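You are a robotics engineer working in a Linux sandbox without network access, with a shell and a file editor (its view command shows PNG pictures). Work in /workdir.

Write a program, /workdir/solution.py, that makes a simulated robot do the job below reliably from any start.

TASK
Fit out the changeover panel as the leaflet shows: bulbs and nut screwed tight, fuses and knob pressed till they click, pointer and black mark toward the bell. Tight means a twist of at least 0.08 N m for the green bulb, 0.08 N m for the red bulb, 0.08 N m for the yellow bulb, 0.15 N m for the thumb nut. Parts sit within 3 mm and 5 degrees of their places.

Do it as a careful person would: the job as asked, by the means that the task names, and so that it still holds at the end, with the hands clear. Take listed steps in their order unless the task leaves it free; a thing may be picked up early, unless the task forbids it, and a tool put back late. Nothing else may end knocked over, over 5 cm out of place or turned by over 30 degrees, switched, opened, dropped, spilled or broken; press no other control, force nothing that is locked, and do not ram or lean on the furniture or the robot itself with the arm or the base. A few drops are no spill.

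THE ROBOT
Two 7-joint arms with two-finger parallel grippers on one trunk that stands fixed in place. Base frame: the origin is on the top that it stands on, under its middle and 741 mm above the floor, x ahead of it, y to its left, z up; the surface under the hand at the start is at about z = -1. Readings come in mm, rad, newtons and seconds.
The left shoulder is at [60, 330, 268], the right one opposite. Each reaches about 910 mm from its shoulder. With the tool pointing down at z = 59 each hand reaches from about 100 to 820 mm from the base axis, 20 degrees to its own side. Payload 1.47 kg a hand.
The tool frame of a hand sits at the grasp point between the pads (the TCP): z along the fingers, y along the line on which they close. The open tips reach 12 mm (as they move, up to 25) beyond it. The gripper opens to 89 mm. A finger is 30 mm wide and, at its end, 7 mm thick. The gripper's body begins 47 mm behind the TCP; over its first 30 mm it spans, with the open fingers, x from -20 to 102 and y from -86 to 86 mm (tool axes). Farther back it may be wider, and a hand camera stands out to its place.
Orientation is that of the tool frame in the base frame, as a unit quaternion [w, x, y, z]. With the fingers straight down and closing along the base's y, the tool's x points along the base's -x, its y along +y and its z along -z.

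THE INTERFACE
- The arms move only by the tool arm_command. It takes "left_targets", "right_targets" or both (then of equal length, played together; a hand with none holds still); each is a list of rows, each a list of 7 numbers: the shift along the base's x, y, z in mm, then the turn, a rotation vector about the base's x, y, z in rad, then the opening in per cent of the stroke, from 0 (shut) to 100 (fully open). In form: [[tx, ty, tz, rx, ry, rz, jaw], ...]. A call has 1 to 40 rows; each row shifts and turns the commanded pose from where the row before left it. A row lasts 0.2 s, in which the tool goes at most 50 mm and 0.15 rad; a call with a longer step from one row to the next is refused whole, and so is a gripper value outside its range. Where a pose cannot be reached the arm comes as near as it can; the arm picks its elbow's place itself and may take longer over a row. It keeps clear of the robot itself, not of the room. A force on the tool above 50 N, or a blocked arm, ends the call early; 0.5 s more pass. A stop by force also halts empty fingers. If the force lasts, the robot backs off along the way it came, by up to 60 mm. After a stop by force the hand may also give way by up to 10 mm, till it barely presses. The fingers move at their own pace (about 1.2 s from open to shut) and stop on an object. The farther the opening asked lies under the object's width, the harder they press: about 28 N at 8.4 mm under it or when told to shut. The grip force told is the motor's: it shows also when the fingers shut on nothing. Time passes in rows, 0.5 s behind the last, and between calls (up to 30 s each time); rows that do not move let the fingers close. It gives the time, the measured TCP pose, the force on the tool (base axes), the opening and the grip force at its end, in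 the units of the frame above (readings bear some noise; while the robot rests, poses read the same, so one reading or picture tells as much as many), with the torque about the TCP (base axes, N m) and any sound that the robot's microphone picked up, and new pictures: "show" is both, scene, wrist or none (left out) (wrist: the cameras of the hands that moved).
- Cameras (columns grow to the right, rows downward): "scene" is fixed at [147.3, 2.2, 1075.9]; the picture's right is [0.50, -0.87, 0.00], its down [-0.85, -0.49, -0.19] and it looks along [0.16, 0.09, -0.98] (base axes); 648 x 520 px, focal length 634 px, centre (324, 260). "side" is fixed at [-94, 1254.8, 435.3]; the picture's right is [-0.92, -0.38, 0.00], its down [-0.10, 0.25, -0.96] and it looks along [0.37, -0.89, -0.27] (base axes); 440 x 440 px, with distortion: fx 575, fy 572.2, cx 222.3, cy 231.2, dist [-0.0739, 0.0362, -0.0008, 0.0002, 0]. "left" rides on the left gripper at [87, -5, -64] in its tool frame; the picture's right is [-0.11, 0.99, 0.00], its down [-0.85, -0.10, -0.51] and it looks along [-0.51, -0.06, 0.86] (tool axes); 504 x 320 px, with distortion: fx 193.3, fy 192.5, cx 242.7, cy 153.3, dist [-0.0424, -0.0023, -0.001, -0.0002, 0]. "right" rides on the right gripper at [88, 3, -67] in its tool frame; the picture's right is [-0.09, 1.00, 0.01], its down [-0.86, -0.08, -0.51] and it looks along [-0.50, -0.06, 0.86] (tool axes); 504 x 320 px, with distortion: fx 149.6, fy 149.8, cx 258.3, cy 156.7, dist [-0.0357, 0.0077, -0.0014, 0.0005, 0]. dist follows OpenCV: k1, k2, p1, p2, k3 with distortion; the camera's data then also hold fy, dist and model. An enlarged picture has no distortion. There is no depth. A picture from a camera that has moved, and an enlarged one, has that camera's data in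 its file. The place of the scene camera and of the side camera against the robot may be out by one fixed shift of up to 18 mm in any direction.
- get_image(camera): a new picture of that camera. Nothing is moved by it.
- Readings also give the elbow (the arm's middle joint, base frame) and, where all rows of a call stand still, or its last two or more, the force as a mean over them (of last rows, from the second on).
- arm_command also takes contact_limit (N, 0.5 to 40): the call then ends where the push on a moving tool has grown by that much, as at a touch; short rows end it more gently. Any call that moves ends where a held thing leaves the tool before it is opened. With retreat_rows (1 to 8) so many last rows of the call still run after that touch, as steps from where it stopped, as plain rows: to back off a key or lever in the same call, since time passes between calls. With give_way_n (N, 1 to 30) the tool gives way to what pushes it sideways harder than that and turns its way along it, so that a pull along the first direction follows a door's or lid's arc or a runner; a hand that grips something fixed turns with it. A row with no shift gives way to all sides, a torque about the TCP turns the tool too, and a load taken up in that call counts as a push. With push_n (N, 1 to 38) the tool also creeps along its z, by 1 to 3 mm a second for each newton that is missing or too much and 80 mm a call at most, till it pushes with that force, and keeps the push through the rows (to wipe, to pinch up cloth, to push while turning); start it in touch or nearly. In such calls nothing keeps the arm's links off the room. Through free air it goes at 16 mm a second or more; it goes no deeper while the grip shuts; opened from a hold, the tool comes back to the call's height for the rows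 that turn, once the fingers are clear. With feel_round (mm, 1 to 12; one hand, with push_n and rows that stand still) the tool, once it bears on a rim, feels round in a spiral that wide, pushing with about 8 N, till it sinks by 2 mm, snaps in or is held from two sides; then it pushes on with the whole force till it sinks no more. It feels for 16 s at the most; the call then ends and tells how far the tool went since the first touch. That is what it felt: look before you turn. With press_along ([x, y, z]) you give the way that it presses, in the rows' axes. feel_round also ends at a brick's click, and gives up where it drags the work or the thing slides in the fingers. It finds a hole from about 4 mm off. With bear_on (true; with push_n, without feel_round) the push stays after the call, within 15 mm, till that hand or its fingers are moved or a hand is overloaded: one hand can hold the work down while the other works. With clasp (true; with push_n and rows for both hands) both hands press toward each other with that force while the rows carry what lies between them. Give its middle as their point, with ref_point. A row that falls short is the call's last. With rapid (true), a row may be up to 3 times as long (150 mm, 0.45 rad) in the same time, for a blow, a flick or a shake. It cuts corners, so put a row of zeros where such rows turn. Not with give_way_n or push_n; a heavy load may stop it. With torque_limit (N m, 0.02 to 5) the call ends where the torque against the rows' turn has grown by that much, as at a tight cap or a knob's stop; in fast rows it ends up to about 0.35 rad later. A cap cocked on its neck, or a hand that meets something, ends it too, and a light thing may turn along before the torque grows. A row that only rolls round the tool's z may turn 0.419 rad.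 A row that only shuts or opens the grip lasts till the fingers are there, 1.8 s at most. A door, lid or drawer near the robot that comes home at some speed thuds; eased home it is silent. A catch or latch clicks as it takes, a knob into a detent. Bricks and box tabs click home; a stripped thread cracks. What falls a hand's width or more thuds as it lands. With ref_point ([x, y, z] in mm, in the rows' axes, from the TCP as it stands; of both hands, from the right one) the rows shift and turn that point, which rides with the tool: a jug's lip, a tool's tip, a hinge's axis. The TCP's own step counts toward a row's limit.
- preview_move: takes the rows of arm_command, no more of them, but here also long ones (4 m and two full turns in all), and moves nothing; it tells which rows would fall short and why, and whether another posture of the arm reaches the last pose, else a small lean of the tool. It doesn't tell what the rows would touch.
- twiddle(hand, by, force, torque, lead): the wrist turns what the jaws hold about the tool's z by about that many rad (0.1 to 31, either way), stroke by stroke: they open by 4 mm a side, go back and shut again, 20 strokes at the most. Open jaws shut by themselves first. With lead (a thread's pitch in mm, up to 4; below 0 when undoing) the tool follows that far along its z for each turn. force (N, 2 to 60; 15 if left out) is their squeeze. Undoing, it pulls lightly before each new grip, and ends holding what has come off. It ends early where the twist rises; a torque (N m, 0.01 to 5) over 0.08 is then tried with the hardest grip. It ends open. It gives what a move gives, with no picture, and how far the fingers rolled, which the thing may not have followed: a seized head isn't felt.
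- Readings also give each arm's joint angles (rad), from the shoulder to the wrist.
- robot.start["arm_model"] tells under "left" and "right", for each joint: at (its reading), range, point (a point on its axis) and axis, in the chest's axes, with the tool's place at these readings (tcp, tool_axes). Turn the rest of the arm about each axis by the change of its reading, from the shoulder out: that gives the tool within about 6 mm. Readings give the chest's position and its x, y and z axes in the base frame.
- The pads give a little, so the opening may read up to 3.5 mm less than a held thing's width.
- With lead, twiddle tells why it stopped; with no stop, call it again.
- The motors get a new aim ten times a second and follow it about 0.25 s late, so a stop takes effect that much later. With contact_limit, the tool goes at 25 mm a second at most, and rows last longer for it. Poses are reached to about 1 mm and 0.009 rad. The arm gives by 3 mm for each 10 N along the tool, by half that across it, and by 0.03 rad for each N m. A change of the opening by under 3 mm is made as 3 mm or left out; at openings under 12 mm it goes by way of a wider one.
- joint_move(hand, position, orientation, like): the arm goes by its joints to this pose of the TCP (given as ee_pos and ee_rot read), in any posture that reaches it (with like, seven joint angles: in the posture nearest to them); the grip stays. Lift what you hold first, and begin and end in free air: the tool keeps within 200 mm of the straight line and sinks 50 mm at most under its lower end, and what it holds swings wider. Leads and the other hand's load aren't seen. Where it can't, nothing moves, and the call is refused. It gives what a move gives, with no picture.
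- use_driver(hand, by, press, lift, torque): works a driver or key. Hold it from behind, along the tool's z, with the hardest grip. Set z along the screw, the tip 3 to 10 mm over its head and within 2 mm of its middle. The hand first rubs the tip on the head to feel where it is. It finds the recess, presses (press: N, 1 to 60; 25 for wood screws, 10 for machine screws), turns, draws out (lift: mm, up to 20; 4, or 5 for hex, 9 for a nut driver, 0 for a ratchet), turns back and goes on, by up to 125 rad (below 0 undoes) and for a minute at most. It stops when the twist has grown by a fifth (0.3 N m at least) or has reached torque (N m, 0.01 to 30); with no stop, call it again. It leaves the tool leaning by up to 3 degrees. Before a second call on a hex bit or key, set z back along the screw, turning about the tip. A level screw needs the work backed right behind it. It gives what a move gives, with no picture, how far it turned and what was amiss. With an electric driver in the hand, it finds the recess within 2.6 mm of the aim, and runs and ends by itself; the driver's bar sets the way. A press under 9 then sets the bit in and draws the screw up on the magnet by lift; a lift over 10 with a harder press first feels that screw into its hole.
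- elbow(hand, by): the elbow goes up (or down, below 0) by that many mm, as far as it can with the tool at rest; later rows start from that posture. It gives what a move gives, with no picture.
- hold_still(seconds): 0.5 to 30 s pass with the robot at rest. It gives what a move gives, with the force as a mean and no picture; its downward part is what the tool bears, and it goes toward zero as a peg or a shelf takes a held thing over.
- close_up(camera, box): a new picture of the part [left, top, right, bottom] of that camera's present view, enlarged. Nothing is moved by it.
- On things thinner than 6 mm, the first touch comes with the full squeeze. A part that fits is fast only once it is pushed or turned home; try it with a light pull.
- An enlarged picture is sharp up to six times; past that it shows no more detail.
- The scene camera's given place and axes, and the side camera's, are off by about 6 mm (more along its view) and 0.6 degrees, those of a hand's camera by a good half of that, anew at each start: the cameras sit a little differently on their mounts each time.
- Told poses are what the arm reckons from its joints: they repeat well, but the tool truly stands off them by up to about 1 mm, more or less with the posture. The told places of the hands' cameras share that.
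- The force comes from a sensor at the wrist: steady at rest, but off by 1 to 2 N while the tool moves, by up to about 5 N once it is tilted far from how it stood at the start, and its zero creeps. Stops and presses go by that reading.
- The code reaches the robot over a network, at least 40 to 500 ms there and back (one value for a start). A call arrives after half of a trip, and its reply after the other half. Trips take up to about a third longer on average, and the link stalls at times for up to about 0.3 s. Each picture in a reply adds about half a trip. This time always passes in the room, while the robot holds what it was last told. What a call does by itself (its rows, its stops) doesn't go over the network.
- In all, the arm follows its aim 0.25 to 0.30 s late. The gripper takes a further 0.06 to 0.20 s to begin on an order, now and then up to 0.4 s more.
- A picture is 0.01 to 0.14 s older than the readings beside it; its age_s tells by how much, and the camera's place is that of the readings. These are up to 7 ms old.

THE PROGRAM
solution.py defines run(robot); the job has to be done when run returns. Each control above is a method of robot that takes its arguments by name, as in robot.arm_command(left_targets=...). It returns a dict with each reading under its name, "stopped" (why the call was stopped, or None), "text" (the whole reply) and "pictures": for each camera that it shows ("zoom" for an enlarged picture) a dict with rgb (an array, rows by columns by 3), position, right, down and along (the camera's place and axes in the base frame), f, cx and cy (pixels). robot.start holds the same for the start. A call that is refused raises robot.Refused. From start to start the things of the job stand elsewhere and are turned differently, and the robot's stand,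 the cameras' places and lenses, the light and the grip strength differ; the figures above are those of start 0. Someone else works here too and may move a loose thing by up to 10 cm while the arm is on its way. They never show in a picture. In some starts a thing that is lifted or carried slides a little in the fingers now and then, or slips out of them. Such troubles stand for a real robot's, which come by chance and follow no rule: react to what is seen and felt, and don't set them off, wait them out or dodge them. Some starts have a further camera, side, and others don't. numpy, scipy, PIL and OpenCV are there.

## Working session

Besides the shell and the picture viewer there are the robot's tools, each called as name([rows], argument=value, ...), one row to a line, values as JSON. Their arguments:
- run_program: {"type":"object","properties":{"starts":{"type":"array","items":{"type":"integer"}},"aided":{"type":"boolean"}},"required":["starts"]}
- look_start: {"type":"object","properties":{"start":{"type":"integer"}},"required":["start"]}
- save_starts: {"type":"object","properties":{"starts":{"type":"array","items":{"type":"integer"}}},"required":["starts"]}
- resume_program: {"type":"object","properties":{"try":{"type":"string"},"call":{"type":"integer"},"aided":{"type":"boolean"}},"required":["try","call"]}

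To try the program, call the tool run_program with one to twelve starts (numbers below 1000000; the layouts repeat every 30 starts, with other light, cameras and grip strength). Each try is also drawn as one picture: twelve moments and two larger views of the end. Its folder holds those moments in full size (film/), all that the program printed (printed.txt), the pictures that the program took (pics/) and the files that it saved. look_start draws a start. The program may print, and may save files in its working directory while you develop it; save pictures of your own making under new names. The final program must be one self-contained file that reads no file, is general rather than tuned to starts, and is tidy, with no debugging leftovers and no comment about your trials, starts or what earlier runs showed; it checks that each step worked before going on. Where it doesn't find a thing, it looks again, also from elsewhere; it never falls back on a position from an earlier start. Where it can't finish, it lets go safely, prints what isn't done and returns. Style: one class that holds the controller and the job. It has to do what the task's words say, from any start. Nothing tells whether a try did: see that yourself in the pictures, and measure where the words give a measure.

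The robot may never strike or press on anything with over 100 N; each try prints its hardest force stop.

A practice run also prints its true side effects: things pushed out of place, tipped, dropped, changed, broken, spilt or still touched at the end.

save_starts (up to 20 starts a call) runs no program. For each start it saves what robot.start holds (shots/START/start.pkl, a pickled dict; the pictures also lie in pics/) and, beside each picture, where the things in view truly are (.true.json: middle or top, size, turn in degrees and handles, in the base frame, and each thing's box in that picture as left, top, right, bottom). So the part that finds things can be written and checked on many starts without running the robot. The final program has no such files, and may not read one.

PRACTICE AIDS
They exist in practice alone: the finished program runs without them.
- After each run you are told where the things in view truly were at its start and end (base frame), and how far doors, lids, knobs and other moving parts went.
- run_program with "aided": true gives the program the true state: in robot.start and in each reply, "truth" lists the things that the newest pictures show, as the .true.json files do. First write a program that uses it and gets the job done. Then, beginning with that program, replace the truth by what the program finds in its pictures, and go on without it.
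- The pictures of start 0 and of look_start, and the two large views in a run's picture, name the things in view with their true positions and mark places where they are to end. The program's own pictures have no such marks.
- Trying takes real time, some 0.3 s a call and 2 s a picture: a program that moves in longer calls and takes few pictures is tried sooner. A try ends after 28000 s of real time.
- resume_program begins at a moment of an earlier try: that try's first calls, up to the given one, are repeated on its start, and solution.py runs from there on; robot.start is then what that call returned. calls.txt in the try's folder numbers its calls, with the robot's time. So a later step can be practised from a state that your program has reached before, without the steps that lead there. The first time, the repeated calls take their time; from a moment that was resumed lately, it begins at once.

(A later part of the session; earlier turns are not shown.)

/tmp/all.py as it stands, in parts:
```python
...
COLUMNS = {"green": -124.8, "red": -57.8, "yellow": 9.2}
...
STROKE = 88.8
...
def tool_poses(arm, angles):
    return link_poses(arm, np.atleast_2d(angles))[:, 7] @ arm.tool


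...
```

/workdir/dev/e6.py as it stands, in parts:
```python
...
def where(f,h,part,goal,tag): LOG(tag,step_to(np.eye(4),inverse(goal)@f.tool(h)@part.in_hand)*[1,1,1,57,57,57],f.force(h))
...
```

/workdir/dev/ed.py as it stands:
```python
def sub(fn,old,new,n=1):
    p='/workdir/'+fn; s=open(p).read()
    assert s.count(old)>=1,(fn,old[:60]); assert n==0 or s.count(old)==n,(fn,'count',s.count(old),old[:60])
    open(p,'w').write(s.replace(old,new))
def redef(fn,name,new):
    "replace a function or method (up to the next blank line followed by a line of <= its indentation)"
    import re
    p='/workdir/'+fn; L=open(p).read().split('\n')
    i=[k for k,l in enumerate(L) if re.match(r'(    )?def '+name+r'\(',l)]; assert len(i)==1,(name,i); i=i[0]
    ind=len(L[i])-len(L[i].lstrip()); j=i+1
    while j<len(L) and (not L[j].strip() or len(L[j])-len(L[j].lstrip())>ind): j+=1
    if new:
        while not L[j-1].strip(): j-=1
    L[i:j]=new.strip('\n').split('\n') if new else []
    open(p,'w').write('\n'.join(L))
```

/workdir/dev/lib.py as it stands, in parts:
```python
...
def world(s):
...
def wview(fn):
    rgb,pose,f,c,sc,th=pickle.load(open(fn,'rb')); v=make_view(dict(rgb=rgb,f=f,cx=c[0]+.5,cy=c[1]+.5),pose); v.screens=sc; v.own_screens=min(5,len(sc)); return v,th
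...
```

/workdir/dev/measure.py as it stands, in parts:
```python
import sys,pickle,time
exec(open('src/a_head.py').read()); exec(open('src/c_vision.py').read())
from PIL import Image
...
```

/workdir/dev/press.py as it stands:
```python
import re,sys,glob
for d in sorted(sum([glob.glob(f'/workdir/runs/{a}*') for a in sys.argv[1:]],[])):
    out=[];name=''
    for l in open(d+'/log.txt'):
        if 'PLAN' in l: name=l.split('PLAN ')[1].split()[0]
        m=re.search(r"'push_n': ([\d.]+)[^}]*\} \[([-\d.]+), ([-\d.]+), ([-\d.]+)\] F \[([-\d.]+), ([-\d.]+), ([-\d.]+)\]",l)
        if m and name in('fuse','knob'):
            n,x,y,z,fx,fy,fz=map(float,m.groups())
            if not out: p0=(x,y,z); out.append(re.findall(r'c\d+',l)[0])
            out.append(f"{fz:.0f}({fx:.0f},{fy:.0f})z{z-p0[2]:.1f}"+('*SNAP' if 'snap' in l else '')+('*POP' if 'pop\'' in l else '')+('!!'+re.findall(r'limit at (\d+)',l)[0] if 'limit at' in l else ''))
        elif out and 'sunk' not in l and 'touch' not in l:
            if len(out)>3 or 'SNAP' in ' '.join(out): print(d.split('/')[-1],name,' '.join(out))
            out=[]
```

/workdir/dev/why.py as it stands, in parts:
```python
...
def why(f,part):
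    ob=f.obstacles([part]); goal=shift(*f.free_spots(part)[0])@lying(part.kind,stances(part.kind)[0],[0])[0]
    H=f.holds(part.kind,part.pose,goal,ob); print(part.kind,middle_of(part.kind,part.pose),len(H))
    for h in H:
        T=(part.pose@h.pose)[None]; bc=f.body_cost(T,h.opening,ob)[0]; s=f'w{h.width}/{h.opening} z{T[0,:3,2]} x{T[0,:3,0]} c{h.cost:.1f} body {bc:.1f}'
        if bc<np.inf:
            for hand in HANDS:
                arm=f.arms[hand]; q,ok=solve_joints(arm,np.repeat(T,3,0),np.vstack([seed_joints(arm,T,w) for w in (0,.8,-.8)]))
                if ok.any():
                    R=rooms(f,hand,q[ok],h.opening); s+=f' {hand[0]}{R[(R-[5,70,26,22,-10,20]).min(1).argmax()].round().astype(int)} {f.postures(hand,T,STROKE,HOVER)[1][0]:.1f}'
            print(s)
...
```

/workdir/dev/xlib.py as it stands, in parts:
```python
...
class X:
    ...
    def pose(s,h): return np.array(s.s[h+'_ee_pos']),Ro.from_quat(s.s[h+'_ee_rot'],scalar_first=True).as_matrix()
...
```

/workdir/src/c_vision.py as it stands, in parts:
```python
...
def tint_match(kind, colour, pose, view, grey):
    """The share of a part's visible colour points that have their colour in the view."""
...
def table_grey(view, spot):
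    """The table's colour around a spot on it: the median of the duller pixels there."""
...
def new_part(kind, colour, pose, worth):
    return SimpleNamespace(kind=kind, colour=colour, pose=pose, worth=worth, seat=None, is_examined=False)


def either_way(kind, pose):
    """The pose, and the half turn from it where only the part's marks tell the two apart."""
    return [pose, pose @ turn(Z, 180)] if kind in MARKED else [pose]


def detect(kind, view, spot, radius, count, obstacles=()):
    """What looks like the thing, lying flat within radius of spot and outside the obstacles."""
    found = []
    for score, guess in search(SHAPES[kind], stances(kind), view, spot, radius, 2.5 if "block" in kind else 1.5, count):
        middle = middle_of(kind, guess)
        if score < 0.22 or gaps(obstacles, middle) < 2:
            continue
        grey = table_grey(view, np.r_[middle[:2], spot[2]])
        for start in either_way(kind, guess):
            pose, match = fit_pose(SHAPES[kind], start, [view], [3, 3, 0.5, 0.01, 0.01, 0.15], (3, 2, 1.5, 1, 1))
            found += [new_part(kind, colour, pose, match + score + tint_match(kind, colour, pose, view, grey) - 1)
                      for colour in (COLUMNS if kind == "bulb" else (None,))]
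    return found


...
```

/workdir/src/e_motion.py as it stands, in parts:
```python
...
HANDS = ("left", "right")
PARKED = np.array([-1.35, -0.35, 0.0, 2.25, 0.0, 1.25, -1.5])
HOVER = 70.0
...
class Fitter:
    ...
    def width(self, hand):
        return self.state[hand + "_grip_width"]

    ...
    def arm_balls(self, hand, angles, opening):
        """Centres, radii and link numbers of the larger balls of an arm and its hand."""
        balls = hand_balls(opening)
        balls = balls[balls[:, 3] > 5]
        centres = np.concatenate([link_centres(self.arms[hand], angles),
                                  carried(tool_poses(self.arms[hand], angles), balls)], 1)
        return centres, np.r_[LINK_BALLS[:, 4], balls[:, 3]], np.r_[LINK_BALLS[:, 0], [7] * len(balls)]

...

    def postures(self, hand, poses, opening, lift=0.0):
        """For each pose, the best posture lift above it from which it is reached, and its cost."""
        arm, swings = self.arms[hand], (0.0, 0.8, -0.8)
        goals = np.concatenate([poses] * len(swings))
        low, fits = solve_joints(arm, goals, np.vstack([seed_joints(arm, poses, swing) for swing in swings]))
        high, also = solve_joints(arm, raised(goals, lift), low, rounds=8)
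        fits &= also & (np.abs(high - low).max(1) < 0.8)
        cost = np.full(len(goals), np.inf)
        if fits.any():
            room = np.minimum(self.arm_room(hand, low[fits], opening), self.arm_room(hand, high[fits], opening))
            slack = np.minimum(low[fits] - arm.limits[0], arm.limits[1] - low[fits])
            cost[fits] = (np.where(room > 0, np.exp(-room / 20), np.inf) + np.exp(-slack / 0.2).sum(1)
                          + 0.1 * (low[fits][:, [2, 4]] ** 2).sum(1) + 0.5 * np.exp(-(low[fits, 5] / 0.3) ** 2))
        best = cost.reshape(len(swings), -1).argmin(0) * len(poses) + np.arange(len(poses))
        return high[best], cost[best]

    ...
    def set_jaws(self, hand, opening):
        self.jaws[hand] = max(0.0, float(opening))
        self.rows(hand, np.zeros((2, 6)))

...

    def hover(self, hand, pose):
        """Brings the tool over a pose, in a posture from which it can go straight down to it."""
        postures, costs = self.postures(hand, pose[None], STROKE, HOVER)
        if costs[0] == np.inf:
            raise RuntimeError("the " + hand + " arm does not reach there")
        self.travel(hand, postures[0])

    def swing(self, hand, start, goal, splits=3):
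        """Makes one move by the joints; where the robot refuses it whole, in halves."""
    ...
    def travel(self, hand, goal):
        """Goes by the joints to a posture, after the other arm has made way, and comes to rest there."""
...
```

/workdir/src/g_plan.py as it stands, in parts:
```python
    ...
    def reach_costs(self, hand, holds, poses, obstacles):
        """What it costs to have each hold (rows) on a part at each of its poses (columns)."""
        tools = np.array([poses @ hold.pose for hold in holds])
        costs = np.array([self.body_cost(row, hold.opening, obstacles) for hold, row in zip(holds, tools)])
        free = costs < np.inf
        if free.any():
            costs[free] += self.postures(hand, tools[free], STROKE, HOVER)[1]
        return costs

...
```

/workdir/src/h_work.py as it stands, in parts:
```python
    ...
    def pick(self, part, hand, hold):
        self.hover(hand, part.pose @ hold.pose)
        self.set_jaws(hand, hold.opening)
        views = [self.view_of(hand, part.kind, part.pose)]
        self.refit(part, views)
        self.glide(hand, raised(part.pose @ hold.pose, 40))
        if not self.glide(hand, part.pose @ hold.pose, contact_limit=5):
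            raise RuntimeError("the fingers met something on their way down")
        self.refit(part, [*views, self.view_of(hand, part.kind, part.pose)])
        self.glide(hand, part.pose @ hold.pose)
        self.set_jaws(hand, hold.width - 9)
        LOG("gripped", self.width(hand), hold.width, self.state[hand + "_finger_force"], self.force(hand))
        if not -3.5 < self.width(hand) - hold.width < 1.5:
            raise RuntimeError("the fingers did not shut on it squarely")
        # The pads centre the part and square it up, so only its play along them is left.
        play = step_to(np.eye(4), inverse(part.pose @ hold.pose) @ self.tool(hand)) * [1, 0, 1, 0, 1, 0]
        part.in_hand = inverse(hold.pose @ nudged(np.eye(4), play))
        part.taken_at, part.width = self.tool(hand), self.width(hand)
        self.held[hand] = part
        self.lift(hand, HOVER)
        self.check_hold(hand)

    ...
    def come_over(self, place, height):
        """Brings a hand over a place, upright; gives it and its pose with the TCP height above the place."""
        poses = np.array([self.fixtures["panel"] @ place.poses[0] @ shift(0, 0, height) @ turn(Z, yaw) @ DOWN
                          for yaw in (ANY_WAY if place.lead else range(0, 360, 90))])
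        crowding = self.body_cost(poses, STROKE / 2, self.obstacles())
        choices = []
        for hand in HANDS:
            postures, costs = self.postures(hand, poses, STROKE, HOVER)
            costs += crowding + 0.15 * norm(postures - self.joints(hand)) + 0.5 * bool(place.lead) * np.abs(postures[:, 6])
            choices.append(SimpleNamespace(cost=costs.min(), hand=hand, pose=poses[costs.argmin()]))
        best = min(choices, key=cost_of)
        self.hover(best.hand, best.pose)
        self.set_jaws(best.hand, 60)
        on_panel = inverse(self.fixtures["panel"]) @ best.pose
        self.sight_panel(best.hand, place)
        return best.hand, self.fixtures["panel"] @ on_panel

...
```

```bash
cd /workdir && cat > dev/t.py <<'E'
exec(open('dev/lib.py').read())
f=world(6); a=f.arms['right']
for q in ([-2.85,.1,1.65,2.15,-.1,1.05,-2.0],[-2.85,.15,1.75,2.13,-.15,1.08,-2.0],[-2.85,.2,1.8,2.15,-.2,1.08,-2.0],[-2.85,.2,1.8,2.15,-.2,1.08,-1.5]):
    q=np.array(q);T=tool_poses(a,q)[0]; c,r,l=f.arm_balls('right',q,STROKE); c=c[0]
    print(q,T[:3,3],T[:3,2],T[:3,0],'elbow',c[12],'ext',(c-r[:,None]).min(0),(c+r[:,None]).max(0))
E
python3 dev/t.py; cat > /tmp/e.py <<'E'
exec(open('dev/ed.py').read())
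sub('src/e_motion.py','PARKED = np.array([-1.35, -0.35, 0.0, 2.25, 0.0, 1.25, -1.5])','PARKED = np.array([-2.85, 0.15, 1.75, 2.13, -0.15, 1.08, -1.8])  # hand, elbow and shoulder all turned outward')
sub('src/g_plan.py','''        free = costs < np.inf
        if free.any():
            costs[free] += self.postures(hand, tools[free], STROKE, HOVER)[1]
''','''        openings = np.array([[hold.opening] for hold in holds])
        for opening in np.unique(openings):
            free = (costs < np.inf) & (openings == opening)
            if free.any():
                costs[free] += self.postures(hand, tools[free], opening, HOVER)[1]
''')
redef('src/e_motion.py','hover','''
    def hover(self, hand, pose):
        """Brings the tool over a pose, in a posture from which it can go straight down to it."""
        postures, costs = self.postures(hand, pose[None], self.width(hand), HOVER, leeway=4)
        if costs[0] == np.inf:
            raise RuntimeError("the " + hand + " arm does not reach there")
        self.travel(hand, postures[0])
''')
sub('src/e_motion.py','def postures(self, hand, poses, opening, lift=0.0):','def postures(self, hand, poses, opening, lift=0.0, leeway=0.0):')
sub('src/e_motion.py','np.where(room > 0, np.exp(-room / 20), np.inf)','np.where(room > -leeway, np.exp(-room / 20), np.inf)')
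sub('src/h_work.py','''        self.hover(hand, part.pose @ hold.pose)
        self.set_jaws(hand, hold.opening)
''','''        self.set_jaws(hand, hold.opening)
        self.hover(hand, part.pose @ hold.pose)
''')
sub('src/h_work.py','''        self.hover(best.hand, best.pose)
        self.set_jaws(best.hand, 60)
''','''        self.set_jaws(best.hand, 60)
        self.hover(best.hand, best.pose)
''')
E
python3 /tmp/e.py; (timeout 550 python3 dev/reach.py 0 10 > /tmp/r0.txt &  timeout 550 python3 dev/reach.py 10 20 > /tmp/r1.txt; wait); cat /tmp/r0.txt /tmp/r1.txt; sed -i 's/f.postures(hand,T,STROKE,HOVER)/f.postures(hand,T,h.opening,HOVER)/' dev/why.py; python3 dev/why.py | cut -c1-150
```

```text
[-2.85  0.1   1.65  2.15 -0.1   1.05 -2.  ] [ 211.87 -747.45  190.4 ] [-0.01  0.05 -1.  ] [0.66 0.75 0.03] elbow [  50.77 -386.86  559.85] ext [ -62.54 -827.94  -12.1 ] [ 300.3  -278.    623.27]
[-2.85  0.15  1.75  2.13 -0.15  1.08 -2.  ] [ 247.02 -735.02  203.9 ] [-0.    0.04 -1.  ] [0.56 0.83 0.03] elbow [  41.51 -388.94  558.99] ext [ -68.26 -817.15  -12.1 ] [ 326.26 -278.    626.93]
[-2.85  0.2   1.8   2.15 -0.2   1.08 -2.  ] [ 260.16 -723.25  203.15] [-0.    0.04 -1.  ] [0.49 0.87 0.03] elbow [  29.85 -391.89  557.4 ] ext [ -77.52 -806.58  -12.1 ] [ 342.23 -278.    625.08]
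[-2.85  0.2   1.8   2.15 -0.2   1.08 -1.5 ] [ 260.18 -723.27  203.15] [-0.    0.04 -1.  ] [0.85 0.53 0.02] elbow [  29.85 -391.89  557.4 ] ext [ -77.52 -806.08  -12.1 ] [ 366.79 -278.    625.08]
5 0 bulb [352. 279.] inf 6
[1, 0] [100, 400]
[0, 0] [100, 400]
[[-3.05 -2.02 -3.05 -0.05 -3.05 -1.66 -3.05]
 [ 3.05  2.06  3.05  3.16  3.05  3.11  3.05]]
bulb [110.72 -44.35  10.45] 72
w28/46 z[-0.09  0.54 -0.84] x[-0.34 -0.81 -0.48] c2.5 body 0.8 l[ 91 135 184 303  33  71] 0.1
w28/46 z[-0.09  0.54 -0.84] x[0.34 0.81 0.48] c2.5 body 0.8 l[ 91 135 184 277  33  71] 0.2
w28/46 z[ 0.17  0.69 -0.71] x[0.17 0.69 0.71] c0.9 body 0.5 l[ 44 108 198 291  33  13] inf
w28/46 z[-0.    0.73 -0.68] x[0.35 0.64 0.68] c3.0 body 0.3 l[ 69 108 205 303  33  12] inf
w28/46 z[ 0.35  0.64 -0.68] x[-0.    0.73  0.68] c3.0 body 0.5 l[ 84 108 202 244  33  31] 0.9
w28/46 z[ 0.21  0.84 -0.5 ] x[0.12 0.48 0.87] c1.3 body 0.4 l[ 12  69 216 285  33 -23] inf
w28/46 z[ 0.09  0.87 -0.48] x[0.34 0.43 0.84] c3.4 body 0.6 l[-28  71 221 295  33 -33] inf
w28/46 z[ 0.34  0.81 -0.48] x[-0.09  0.54  0.84] c3.4 body 0.3 l[ 72  71 222 249  33 -11] inf
knob [ 168.82 -295.53    5.23] 36
w12/22 z[-0.01 -0.47 -0.88] x[ 0.    0.88 -0.47] c0.9 body 0.6 l[ 97 144 184 405  33  30] 1.1
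w12/22 z[-0.    0.53 -0.85] x[-0.01 -0.85 -0.53] c1.0 body 0.1
w12/22 z[-0.01 -0.23 -0.97] x[ 0.01  0.97 -0.23] c0.6 body 0.0 l[ 82 159 202 430  33  21] inf
w12/22 z[-0.    0.29 -0.96] x[-0.01 -0.96 -0.29] c0.6 body 0.1 l[100 156 236 412  33  -5] inf
w12/22 z[-0.01  0.03 -1.  ] x[0.01 1.   0.03] c0.4 body 0.1 l[ 72 162 222 430  33  10] inf
w12/22 z[-0.01  0.03 -1.  ] x[-0.01 -1.   -0.03] c0.4 body 0.1 l[100 162 222 443  33  10] inf
w12/22 z[-0.    0.29 -0.96] x[0.01 0.96 0.29] c0.6 body 0.1 l[ 60 156 235 384  33 -28] inf
w12/22 z[-0.01 -0.23 -0.97] x[-0.01 -0.97  0.23] c0.6 body 0.0 l[100 159 207 423  33  21] inf
w12/22 z[-0.    0.53 -0.85] x[0.01 0.85 0.53] c1.0 body 0.1
w12/22 z[-0.01 -0.47 -0.88] x[-0.   -0.88  0.47] c0.9 body 0.1 l[ 98 143 184 406  33  30] 1.0
w12/22 z[ 0.    0.73 -0.69] x[0.01 0.69 0.73] c1.5 body 0.2
w12/22 z[-0.01 -0.69 -0.73] x[-0.   -0.73  0.69] c1.4 body 0.1 l[ 43 116 192 388  33  35] 0.6 r[100 116  17  35  33 358] inf
w32/50 z[ 0.25  0.03 -0.97] x[-0.97  0.01 -0.25] c2.3 body 0.0 l[100 154 225 440  33 -46] inf
w32/50 z[-0.01  0.03 -1.  ] x[ 1.   -0.01 -0.01] c2.1 body 0.0 l[ 92 156 222 446  33 -12] inf
w32/50 z[-0.01  0.03 -1.  ] x[-1.    0.01  0.01] c2.1 body 0.0 l[100 156 223 446  33 -37] inf
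w32/50 z[ 0.25  0.03 -0.97] x[ 0.97 -0.01  0.25] c2.3 body 0.0 l[100 154 223 443  33 -46] inf
w32/50 z[-0.26  0.03 -0.96] x[-0.96 -0.    0.26] c2.4 body 0.0 l[100 153 229 446  33 -13] inf
w32/50 z[ 0.5   0.02 -0.87] x[ 0.87 -0.02  0.49] c2.6 body 0.1 l[ 23 138 221 444  33 -64] inf
w32/50 z[-0.5   0.03 -0.86] x[-0.86 -0.01  0.5 ] c2.7 body 0.1 l[100 137 231 448  33   7] inf r[100 137  84   7  33 525] inf
w32/50 z[ 0.7   0.02 -0.71] x[ 0.71 -0.03  0.7 ] c3.0 body 0.2 l[-45 110 220 445  33 -62] inf
```

```bash
cd /workdir && cat > /tmp/e.py <<'E'
exec(open('dev/ed.py').read())
sub('src/c_vision.py','''    return SimpleNamespace(kind=kind, colour=colour, pose=pose, worth=worth, seat=None, is_examined=False)
''','''    return SimpleNamespace(kind=kind, colour=colour, pose=pose, worth=worth, seat=None, sounds=[],
                           is_examined=False, is_fast=False)
''')
sub('src/c_vision.py','''def detect(kind, view,''','''def colours_of(kind):
    return list(COLUMNS) if kind == "bulb" else [None]


def is_mistaken(part, pose, view):
    """Whether the colours in a view suit another bulb, or the part turned end for end, clearly better."""
    grey = table_grey(view, pose[:3, 3])
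    best = max(tint_match(part.kind, colour, twin, view, grey)
               for twin in either_way(part.kind, pose) for colour in colours_of(part.kind))
    return best > tint_match(part.kind, part.colour, pose, view, grey) + 0.55


def detect(kind, view,''')
sub('src/c_vision.py','for colour in (COLUMNS if kind == "bulb" else (None,))]','for colour in colours_of(kind)]')
E
python3 /tmp/e.py; cat > dev/t.py <<'E'
exec(open('dev/lib.py').read())
import collections
C=collections.Counter()
for fn in sorted(glob.glob('runs/022*/w*_refit.pkl')+glob.glob('runs/022*/w*_inspect.pkl')):
    th=pickle.load(open(fn,'rb'))[-1]; k,p=th[0]
    if k not in('bulb','cover','knob'): continue
    v,_=wview(fn); g=table_grey(v,p[:3,3])
    sc=[round(float(tint_match(k,c,t,v,g)),1) for t in either_way(k,p) for c in colours_of(k)]
    C[(k,fn.split('_')[-1][:3],tuple(sorted(sc)[::-1] if k=='bulb' else sc))]+=1
for k in sorted(C): print(k,C[k])
E
python3 dev/t.py; grep -h "inspect" runs/022*/log.txt | sed -E 's/^\[[^]]*\] inspect (green |red |yellow )?//' | tr -d '[]' | python3 -c "
import sys,numpy as np,collections
np.set_printoptions(precision=2,suppress=True,linewidth=200)
D=collections.defaultdict(list)
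for l in sys.stdin: a=l.split(); D[a[0]].append([float(x) for x in a[1:]])
for k,v in D.items(): v=np.array(v); print(k,len(v),'min',v.min(0),'max',v.max(0),'mean',v.mean(0))"; python3 dev/press.py 022 | cut -c1-200 | head -50
```

```text
('bulb', 'ins', (0.0, 0.0, 0.0)) 1
('bulb', 'ins', (0.3, 0.0, 0.0)) 1
('bulb', 'ins', (0.7, 0.0, 0.0)) 2
('bulb', 'ins', (1.0, 0.0, 0.0)) 44
('bulb', 'ref', (0.0, 0.0, 0.0)) 11
('bulb', 'ref', (0.7, 0.0, 0.0)) 2
('bulb', 'ref', (1.0, 0.0, 0.0)) 64
('bulb', 'ref', (1.0, 1.0, 1.0)) 2
('cover', 'ins', (0.3, 0.0)) 2
('cover', 'ins', (0.7, 0.0)) 2
('cover', 'ins', (1.0, 0.0)) 6
('cover', 'ref', (0.0, 0.0)) 2
('cover', 'ref', (0.3, 0.0)) 2
('cover', 'ref', (0.7, 0.0)) 2
('cover', 'ref', (1.0, 0.0)) 16
('knob', 'ins', (1.0, 0.0)) 9
('knob', 'ref', (0.2, 0.5)) 1
('knob', 'ref', (0.5, 0.5)) 2
('knob', 'ref', (0.8, 0.0)) 1
('knob', 'ref', (0.8, 0.2)) 2
('knob', 'ref', (1.0, 0.0)) 37
fuse 33 min [ 0.67 -0.55 -0.52 -2.4  -0.3  -0.52 -0.29] max [0.9  0.96 0.54 0.82 0.57 3.38 0.24] mean [ 0.8   0.07 -0.03 -0.39  0.05  0.41  0.01]
cover 10 min [ 0.92 -0.42 -0.72 -0.63 -1.07 -0.21 -0.19] max [ 0.96  0.77  0.22 -0.14  0.11  0.21  0.22] mean [ 0.94  0.22 -0.22 -0.34 -0.15  0.01  0.06]
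knob 9 min [ 0.73 -0.14 -1.12 -1.75 -2.26 -0.09 -0.15] max [ 0.87  0.37  0.12  0.57 -1.56  0.14  0.28] mean [ 0.8   0.14 -0.55 -0.7  -1.99 -0.02  0.11]
gong 9 min [ 0.79 -1.01 -0.85 -1.62 -1.09 -1.36 -0.  ] max [ 0.92  0.8   0.75  0.38  0.64  0.25 -0.  ] mean [ 0.85 -0.02 -0.08 -0.68 -0.08 -0.11  0.  ]
nut 18 min [ 0.78 -0.31 -0.28 -0.14 -0.22 -0.56 -0.  ] max [ 0.94  0.46  0.68  1.09  0.61  0.35 -0.  ] mean [0.88 0.06 0.02 0.45 0.12 0.08 0.  ]
bulb 48 min [ 0.73 -0.5  -0.59 -1.9  -1.36 -1.12 -0.  ] max [ 0.94  0.88  0.85  0.32  0.99  0.83 -0.  ] mean [ 0.86  0.07  0.03 -0.81  0.05 -0.38  0.  ]
022_start0 fuse c67 12(-0,1)z0.0 15(1,-0)z-0.8 15(1,-0)z-1.7 19(0,-0)z-1.7 14(1,0)z-3.7 22(1,0)z-5.6*SNAP 15(1,0)z-5.5 8(1,-0)z-5.5 5(2,-1)z-5.4 1(1,0)z-5.4
022_start0 fuse c97 11(0,1)z0.0 11(0,1)z-0.1 12(1,-0)z-1.0 17(0,-0)z-1.3 20(1,-1)z-2.0 20(1,-1)z-2.3 23(1,-0)z-2.4 17(2,-1)z-2.4 10(2,-2)z-2.3 4(0,-2)z-2.2 4(3,-2)z-2.1
022_start0 fuse c121 5(-1,-0)z0.0 14(-3,-2)z-0.3 17(-3,-2)z-0.4 18(-2,-2)z-0.5 15(-0,-1)z-3.8*SNAP 15(-0,-2)z-3.9 8(1,3)z-3.9 6(0,2)z-4.0
022_start0 fuse c153 11(1,-0)z0.0 8(1,-0)z-2.3 16(-0,1)z-4.0*SNAP 10(0,-0)z-4.0 4(1,-1)z-3.9 3(2,-2)z-3.9
022_start0 knob c279 10(-4,2)z0.0 13(-3,3)z-0.2 15(-2,2)z-0.2 18(-3,3)z-0.4 20(-0,3)z-1.2*SNAP 12(-0,-2)z-1.2 6(3,-4)z-1.3 6(0,-2)z-1.3 2(2,-3)z-1.4
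022_start1 fuse c69 12(-2,1)z0.0 13(-2,1)z-0.3 15(-2,1)z-0.8 16(-2,1)z-0.9 15(-2,1)z-5.2*SNAP 14(0,1)z-5.1 6(0,-2)z-5.1 2(0,-1)z-5.1 0(-1,0)z-5.1
022_start1 fuse c103 11(-1,1)z0.0 12(-0,1)z-0.5 16(-1,1)z-1.1 18(-1,1)z-1.2 18(-2,1)z-1.8 21(-2,1)z-1.9 24(-3,1)z-2.0 14(0,2)z-1.9 9(0,1)z-1.8 3(1,-0)z-1.8 2(-0,1)z-1.7
022_start1 fuse c127 5(-2,1)z0.0 14(-2,3)z-0.2 13(-2,1)z-2.1 18(-2,4)z-3.4*SNAP 10(1,-0)z-3.8 8(0,-0)z-3.7 4(1,-2)z-3.7
022_start1 fuse c177 10(-1,1)z0.0 11(-0,1)z-2.0 13(-1,2)z-4.3*SNAP 8(0,1)z-4.2 2(2,1)z-4.1 2(0,1)z-4.1
022_start1 knob c285 8(-3,3)z0.0 1(-0,-1)z-9.6 14(-4,7)z-9.9 15(-2,4)z-10.5 18(-2,2)z-10.6 20(-2,1)z-10.6 22(-2,2)z-10.7 24(-2,2)z-11.5*SNAP 16(1,-5)z-11.5 13(2,-5)z-11.6 6(3,-7)z-11.6 5(1,-4)z-11.6 2
022_start13 fuse c65 13(-1,0)z0.0 14(-1,0)z0.0 17(-2,0)z-0.4 16(-0,1)z-0.4 13(0,1)z-3.9 22(-1,1)z-5.0*SNAP 13(1,1)z-5.0 10(2,2)z-4.9 3(1,1)z-4.9 3(1,2)z-4.9
022_start13 fuse c101 12(-3,5)z0.0 14(-2,3)z-0.9 9(-0,0)z-4.5*SNAP 9(0,-0)z-4.5 3(2,-4)z-4.5 2(0,-2)z-4.4
022_start13 fuse c154 13(-4,-2)z0.0 11(-2,-1)z-0.6 14(-2,-2)z-1.3 18(-3,-2)z-1.3 16(-2,-2)z-4.8*SNAP 13(0,0)z-4.9 8(-0,-1)z-4.8 2(1,-1)z-4.8 2(1,-1)z-4.7
022_start13 knob c260 6(-2,-2)z0.0 2(0,-1)z-10.8 14(-6,-1)z-11.5 16(-3,-1)z-11.5 16(-3,-1)z-11.5 20(-4,1)z-11.5 21(-2,-0)z-11.6 24(-3,-1)z-11.7 24(-2,-2)z-12.7*SNAP 18(2,0)z-12.7 14(3,-1)z-12.7 8(4,1)
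022_start16 fuse c64 12(-1,-3)z0.0 13(-1,-2)z-0.5 8(-0,1)z-3.6*SNAP 11(-0,-0)z-4.0 4(1,2)z-3.9 1(2,2)z-3.9
022_start16 fuse c110 11(-1,-2)z0.0 13(-1,-2)z-0.5 17(-2,-1)z-1.2 17(-2,-1)z-1.2 19(-1,-1)z-2.0 22(-1,-1)z-2.1 23(-3,-2)z-5.3*SNAP 14(0,-0)z-5.2 8(1,0)z-5.2 3(0,-1)z-5.2 3(1,-0)z-5.1
022_start16 fuse c170 11(-3,-1)z0.0 14(-2,-1)z-0.6 13(-1,-2)z-1.8 17(-2,-2)z-2.0 18(-1,1)z-2.4 22(-2,-1)z-3.6 22(0,-0)z-4.6 25(-0,-0)z-4.8 17(-0,-0)z-4.7 12(1,-1)z-4.5 4(2,2)z-4.4 5(0,-1)z-4.3 2(3,1)z
022_start16 fuse c196 6(-2,3)z0.0 14(-4,5)z0.0 16(-2,3)z-0.1 17(-1,4)z-3.0*SNAP 11(1,-1)z-3.3 6(2,-2)z-3.3 5(0,-1)z-3.3
022_start16 knob c314 10(-4,-2)z0.0 2(-0,-0)z-10.8 14(-6,-2)z-11.4 17(-4,-3)z-11.4 18(-4,-0)z-11.5 21(-4,-1)z-11.6 23(-4,-1)z-11.7 24(-2,-1)z-11.7 24(-2,-1)z-12.8*SNAP 18(3,0)z-12.8 14(3,-2)z-12.8 7(4
022_start2 fuse c120 12(-0,-0)z0.0 13(-1,-0)z0.0 16(-1,0)z-0.8 10(2,1)z-4.0*SNAP 14(-0,-0)z-4.5 5(1,-1)z-4.5 5(0,1)z-4.5 1(1,0)z-4.5
022_start2 fuse c170 12(-1,3)z0.0 9(0,1)z-2.6 17(-0,3)z-3.9*SNAP 10(1,-0)z-3.9 5(2,-2)z-3.8 3(2,-2)z-3.9
022_start2 fuse c226 11(-1,3)z0.0 12(-0,2)z-0.4 11(1,2)z-4.0*SNAP 9(0,-0)z-4.0 2(1,-2)z-3.9 0(2,-3)z-3.9
022_start2 knob c507 9(-1,3)z0.0 14(-2,4)z0.0 17(-2,4)z-0.1 18(-1,3)z-0.1 20(-2,2)z-0.2 22(-0,2)z-1.0*SNAP 15(0,-2)z-1.0 10(2,-5)z-1.1 4(2,-4)z-1.2 1(2,-4)z-1.1
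022_start3 fuse c68 10(1,-1)z0.0 10(-0,-2)z-2.8*SNAP 6(2,-1)z-2.8 5(2,-1)z-2.8 4(0,-1)z-2.8
022_start3 fuse c94 11(-2,2)z0.0 9(-0,1)z-2.2 14(-1,2)z-4.0*SNAP 8(-2,-0)z-3.9 5(-1,2)z-3.9 1(-1,1)z-3.9
022_start3 fuse c121 11(-1,1)z0.0 11(-1,1)z-1.0 10(-1,1)z-4.4*SNAP 10(-1,1)z-4.5 5(-2,2)z-4.5 1(-1,2)z-4.4
022_start3 knob c246 10(-2,-2)z0.0 2(-0,0)z-10.5 14(-3,-5)z-11.0 17(-2,-3)z-11.0 18(-1,-3)z-11.1 21(-2,-2)z-11.2 22(-2,-2)z-11.2 23(-1,-2)z-12.2*SNAP 16(0,4)z-12.3 11(1,4)z-12.3 5(2,6)z-12.3 4(2,4)z-1
022_start5 fuse c67 11(-4,-0)z0.0 13(-0,-1)z-0.9 13(-0,-0)z-2.2 15(-1,-0)z-4.9*SNAP 12(-0,-0)z-4.9 5(0,-1)z-4.8 4(0,-1)z-4.8 1(-0,-0)z-4.8
022_start5 fuse c105 11(-0,-0)z0.0 13(-1,-0)z-0.5 14(-1,0)z-1.3 18(-1,1)z-1.4 10(-0,0)z-4.4*SNAP 15(-1,0)z-5.4 7(0,-0)z-5.4 4(0,-1)z-5.4 4(-1,0)z-5.4
022_start5 fuse c157 11(-2,2)z0.0 13(-3,2)z-1.2 12(-2,0)z-4.3*SNAP 10(-1,-0)z-4.3 3(0,-1)z-4.2 0(1,-2)z-4.2
022_start5 knob c218 10(-3,4)z0.0 1(-0,-0)z-9.0 13(-3,5)z-9.4 15(-2,4)z-9.5 20(-3,5)z-9.7 22(-4,3)z-9.8 23(-2,4)z-9.8 24(-3,2)z-9.9 25(-1,2)z-9.9 28(-1,2)z-10.7*SNAP 22(-0,-2)z-10.8 16(2,-3)z-10.8 9(0
022_start6 fuse c67 10(-0,2)z0.0*SNAP 5(0,1)z0.1 4(0,-1)z0.0 3(1,-2)z0.0
022_start6 fuse c116 11(-1,-1)z0.0 12(1,0)z-0.5 13(0,0)z-1.4 18(0,0)z-1.5 12(1,0)z-5.1*SNAP 14(1,0)z-5.1 7(1,0)z-5.1 4(-0,-1)z-5.1 0(0,-0)z-5.0
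022_start6 fuse c175 10(0,-0)z0.0 7(0,1)z-2.4 16(-1,-1)z-4.2*SNAP 8(-0,-0)z-4.2 4(0,0)z-4.2 4(0,0)z-4.2
022_start8 fuse c69 12(-2,5)z0.0 14(-1,1)z-0.7 10(-1,0)z-4.0*SNAP 10(-1,0)z-4.1 3(0,-2)z-4.0 1(1,-2)z-3.9
022_start8 fuse c97 9(-1,3)z0.0*SNAP 6(-1,0)z-0.4 2(-1,-2)z-0.4 0(-0,-0)z-0.3
022_start8 fuse c127 10(0,-1)z0.0 13(0,-2)z-0.3 15(-1,-2)z-0.8 14(0,0)z-1.7 20(2,-0)z-1.8 9(-0,1)z-4.5*SNAP 12(-0,0)z-5.6 12(0,0)z-5.6 4(-0,1)z-5.6 1(-3,-1)z-5.4
022_start8 knob c239 9(-5,-1)z0.0 3(-1,0)z-9.9 13(-6,-0)z-10.4 16(-4,-2)z-10.5 18(-5,1)z-10.5 19(-1,-0)z-10.6 22(-3,-0)z-10.7 24(-4,-1)z-10.7 23(-1,3)z-11.7*SNAP 19(3,-2)z-11.8 12(2,0)z-11.8 7(5,0)z-1
022_start9 fuse c67 12(-3,0)z0.0 13(-1,-0)z-0.5 14(-1,0)z-1.3 17(-2,0)z-1.4 21(-3,0)z-1.5 17(-2,0)z-4.8*SNAP 17(0,1)z-4.8 9(0,0)z-4.7 3(1,-1)z-4.7 3(2,1)z-4.7
022_start9 fuse c104 10(-0,0)z0.0 14(-1,-0)z-2.6*SNAP 7(1,1)z-2.6 2(2,3)z-2.5 -0(0,3)z-2.4
022_start9 fuse c153 8(-2,3)z0.0*SNAP 6(1,0)z0.0 4(1,-0)z0.1 2(2,-1)z0.1
022_start9 knob c368 9(-4,-2)z0.0 12(-3,-0)z-1.0*SNAP 7(0,1)z-0.9 4(2,-1)z-0.9 2(1,3)z-0.9
```

```bash
cd /workdir && for s in 1 13 3 8; do echo == $s; awk '/PLAN knob/{p=1} /PLAN gong/{p=0} p' runs/022_start$s/log.txt | grep -A14 "gripped 1[12]" | tail -14 | cut -c1-200; done; cat dev/measure.py | head -30
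```

```text
== 1
[423 c273] hold knob 0.76 [-0.56 -0.15 -0.05 -0.01 -0.56  0.03] 12.00
[423 c273] SLID knob 0.92 [-1.71 -0.22  2.   -0.13  1.68  0.06] 12.00
[429 c277] hold knob 0.71 [-0.15  0.01  0.15 -0.    0.04 -0.03] 12.00
[429 c278] panel 0.89 [0.26 0.03 0.14] [-0.02  0.07 -0.05]
[430 c280]    > arm_command left {'push_n': 9} [345.4, -260.6, 91.1] F [-2.0, 3.0, 10.0] T [0.14, 0.18, -0.02] w 12.00 23.20 []
[434 c280] sunk knob [ 0.85 -0.36  9.04 -0.06 -0.18  0.15]
[435 c282] hold knob 0.78 [-0.08 -0.01  0.06  0.01 -0.12  0.  ] 12.00
[435 c283] panel 0.87 [0.19 0.23 0.22] [0.02 0.02 0.1 ]
[436 c285]    > arm_command left {'push_n': 9} [345.1, -260.0, 90.7] F [-3.2, 2.7, 8.1] T [0.09, 0.23, -0.01] w 12.00 22.20 []
[439 c285] sunk knob [ 0.32 -0.79  8.58 -0.05 -0.07 -0.07]
[439 c286]    > arm_command left {'push_n': 9, 'feel_round': 2} [343.0, -259.3, 81.1] F [-0.1, -1.2, 0.9] T [0.02, 0.11, 0.01] w 12.00 23.00 ['the left tool went since the first touch: [-2.0, 0.6, -9.
[442 c286] sunk knob [ 0.35 -2.07 -1.06  1.04 -1.88  0.07]
[442 c287]    > arm_command left {'push_n': 14} [343.0, -259.5, 80.8] F [-3.9, 6.9, 14.1] T [0.29, 0.28, 0.01] w 12.00 22.40 []
[444 c288]    > arm_command left {'push_n': 16} [343.1, -259.3, 80.2] F [-2.5, 4.2, 15.0] T [0.21, 0.22, 0.01] w 12.00 23.30 []
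== 13
[479 c248] hold knob 0.80 [-0.35 -0.05  0.04 -0.   -0.52 -0.03] 12.10
[479 c248] SLID knob 0.95 [-1.56 -0.03  1.92 -0.03  0.41 -0.04] 12.10
[487 c252] hold knob 0.93 [-0.12 -0.    0.12  0.   -0.08 -0.01] 12.10
[487 c253] panel 0.89 [ 0.72 -0.35  0.16] [-0.02  0.01 -0.12]
[490 c255]    > arm_command right {'push_n': 9} [379.1, -290.2, 92.6] F [-3.3, 0.2, 9.7] T [0.1, 0.11, 0.0] w 12.10 22.80 []
[493 c255] sunk knob [ 0.14  0.78  9.15 -0.03  0.01  0.16]
[494 c257] hold knob 0.93 [-0.11  0.    0.02  0.   -0.08 -0.  ] 12.10
[494 c258] panel 0.88 [0.   0.   0.12] [-0.02  0.01 -0.01]
[497 c260]    > arm_command right {'push_n': 9} [379.3, -290.3, 92.6] F [-1.5, -1.6, 6.5] T [0.02, -0.01, 0.01] w 12.10 22.60 []
[500 c260] sunk knob [0.28 0.92 9.12 0.01 0.   0.16]
[500 c261]    > arm_command right {'push_n': 9, 'feel_round': 2} [375.3, -290.6, 81.8] F [0.0, -0.7, 2.1] T [0.11, -0.06, 0.01] w 12.10 22.40 ['the right tool went since the first touch: [-4.2, -0.4, 
[507 c261] sunk knob [-0.11 -2.38 -1.72  1.17  0.14 -0.06]
[507 c262]    > arm_command right {'push_n': 14} [375.3, -290.5, 81.1] F [-5.9, -1.3, 13.8] T [0.08, 0.16, 0.0] w 12.10 22.80 []
[509 c263]    > arm_command right {'push_n': 16} [375.2, -290.6, 81.1] F [-2.9, -0.9, 16.1] T [0.1, 0.23, 0.0] w 12.10 22.30 []
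== 3
[465 c234] hold knob 0.77 [-0.63 -0.22 -0.09 -0.02 -0.35  0.06] 11.90
[465 c234] SLID knob 0.87 [-2.08 -0.12  2.01 -0.09  0.97 -0.17] 11.90
[472 c238] hold knob 0.92 [-0.1  -0.08  0.07  0.01 -0.12  0.1 ] 11.90
[472 c239] panel 0.91 [ 0.36 -0.75  0.2 ] [ 0.01 -0.05  0.13]
[474 c241]    > arm_command right {'push_n': 9} [240.5, 31.8, 95.7] F [-2.2, -0.6, 8.2] T [-0.08, 0.04, 0.01] w 11.90 25.90 []
[478 c241] sunk knob [-0.92  0.04  9.6  -0.03  0.22  0.2 ]
[479 c243] hold knob 0.92 [-0.06  0.   -0.05 -0.   -0.06  0.04] 11.90
[479 c244] panel 0.89 [0.18 0.53 0.5 ] [-0.01 -0.04  0.11]
[482 c246]    > arm_command right {'push_n': 9} [241.1, 32.7, 95.3] F [-2.5, -1.9, 9.8] T [-0.11, 0.1, 0.01] w 11.90 25.90 []
[485 c246] sunk knob [-1.32  0.3   9.25 -0.2   0.22  0.05]
[485 c247]    > arm_command right {'push_n': 9, 'feel_round': 2} [236.8, 31.2, 84.8] F [-0.5, 0.2, 2.0] T [-0.04, -0.02, 0.0] w 11.90 25.50 ['the right tool went since the first touch: [-4.1, -1.4, -1
[491 c247] sunk knob [ 0.08 -2.93 -1.32  1.36  0.97 -0.07]
[491 c248]    > arm_command right {'push_n': 14} [236.9, 31.5, 84.3] F [-2.9, -5.3, 14.4] T [-0.26, 0.15, 0.01] w 11.90 25.50 []
[492 c249]    > arm_command right {'push_n': 16} [237.0, 31.2, 84.3] F [-1.7, -2.8, 16.6] T [-0.2, 0.21, -0.01] w 11.90 25.30 []
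== 8
[395 c227] hold knob 0.85 [-0.75 -0.06 -0.11 -0.01 -0.1  -0.07] 12.00
[400 c231] hold knob 0.81 [-0.19 -0.03  0.24 -0.01  0.02 -0.04] 12.00
[400 c232] panel 0.88 [ 1.19 -0.15 -0.15] [ 0.   -0.04 -0.21]
[402 c234]    > arm_command right {'push_n': 9} [274.3, -291.8, 89.7] F [-3.8, -0.2, 6.6] T [-0.03, 0.01, 0.01] w 12.00 26.50 []
[405 c234] sunk knob [-0.5  -0.13  9.7  -0.13  0.09 -0.16]
[407 c236] hold knob 0.78 [-0.13  0.01  0.14 -0.    0.03 -0.02] 12.00
[407 c237] panel 0.87 [0.34 0.06 0.25] [-0.01 -0.06  0.06]
[409 c239]    > arm_command right {'push_n': 9} [274.1, -292.1, 89.5] F [-4.9, -0.7, 9.1] T [-0.05, 0.12, 0.02] w 12.00 26.10 []
[412 c239] sunk knob [-0.2  -0.89  9.36 -0.22  0.1  -0.19]
[412 c240]    > arm_command right {'push_n': 9, 'feel_round': 2} [272.6, -291.9, 79.6] F [-1.3, 0.2, 2.8] T [-0.07, -0.02, 0.0] w 12.00 26.60 ['the right tool went since the first touch: [-1.7, 0.0, -
[416 c240] sunk knob [-0.39 -1.92 -0.54  0.57 -0.17  0.03]
[416 c241]    > arm_command right {'push_n': 14} [272.8, -292.0, 79.1] F [-5.9, -0.3, 12.6] T [-0.07, 0.24, 0.0] w 12.00 26.90 []
[418 c242]    > arm_command right {'push_n': 16} [272.4, -292.0, 79.0] F [-4.1, -2.2, 15.8] T [-0.12, 0.15, 0.01] w 12.00 26.60 []
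[419 c243]    > arm_command right {'push_n': 18} [272.4, -292.1, 79.0] F [-5.1, 1.1, 18.3] T [-0.03, 0.12, 0.01] w 12.00 26.30 []
import sys,pickle,time
exec(open('src/a_head.py').read()); exec(open('src/c_vision.py').read())
from PIL import Image
np.set_printoptions(precision=2,suppress=True,linewidth=200)
def LV(p):
    z=pickle.load(open(f'runs/{p}.pkl','rb')); v=make_view(z,camera_pose(z)); v.hand=z['hand']; v.name=p; return v
def draw(model,placed,view):
    im=cv2.resize(view.rgb.astype(np.uint8),None,fx=2,fy=2,interpolation=cv2.INTER_CUBIC); e=outline(model,placed,view)
    for p in e.pixels: cv2.circle(im,tuple(int(round(16*(2*a+.5))) for a in p),14,(255,0,255),-1,cv2.LINE_AA,4)
    return im
def lazy(fn):
    cache={}
    def f(d):
        s,m,h=fn(SimpleNamespace(**d)); pieces=[*s,*m]
        key=tuple(np.round(list(d.values()),0))
        if key not in cache: cache[key]=shape(s,m,h)
        o=SimpleNamespace(**vars(cache[key])); o.points=np.vstack(pieces); o.make=lambda: shape(s,m,h); return o
    return f
_outline=outline
def outline(model,*a): return _outline(model.make() if hasattr(model,'make') else model,*a)
def panel(p):
    s=[box(330,220,0,p.top,rounding=p.pr)];m=[]
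    for x in(p.x0,p.x1,p.x2):
        s+=[lathe((p.rr,p.top),(p.rr,p.rz0),(p.rr2,p.rz),x=x,y=p.sy),lathe((p.sr,p.rz),(p.sr,p.sz),x=x,y=p.sy),box(p.bw,p.bl,p.top,p.bz,x,p.by)]
        m+=[lathe((p.rr,p.rz0),x=x,y=p.sy),lathe((p.sr,p.sz),x=x,y=p.sy),lathe((p.hr,p.sz),x=x,y=p.sy),box(p.bw,p.bl,p.bz,p.bz,x,p.by),box(p.slw,p.sll,p.bz,p.bz,x,p.by)]
        m+=[lathe((p.dr,p.bz+.2),x=x,y=p.by+k*p.dy) for k in(-1,1)]
    s+=[box(p.ww,p.wl,p.top,p.wz,p.wx,p.wy,p.wr),lathe((p.shr,p.wz),(p.shr,p.shz0),(p.shr2,p.shz),x=p.wx,y=p.wy)]
    m+=[lathe((p.wdr,p.wz+.2),x=p.wx+i*p.wdx,y=p.wy+j*p.wdy) for i in(-1,0,1) for j in(-1,1)]
    s+=[lathe((p.cr,p.top),(p.cr,p.cz),x=p.px,y=p.py),lathe((p.nr,p.cz),(p.nr,p.nz),x=p.px,y=p.py),lathe((p.tr,p.nz),(p.tr,p.tz0),(p.tr2,p.tz),x=p.px,y=p.py)]
    m+=[lathe((p.tr2,p.tz),x=p.px,y=p.py),lathe((p.shr2,p.shz),x=p.wx,y=p.wy),lathe((p.cr,p.cz),x=p.px,y=p.py),lathe((p.nr,p.nz),x=p.px,y=p.py)]
```

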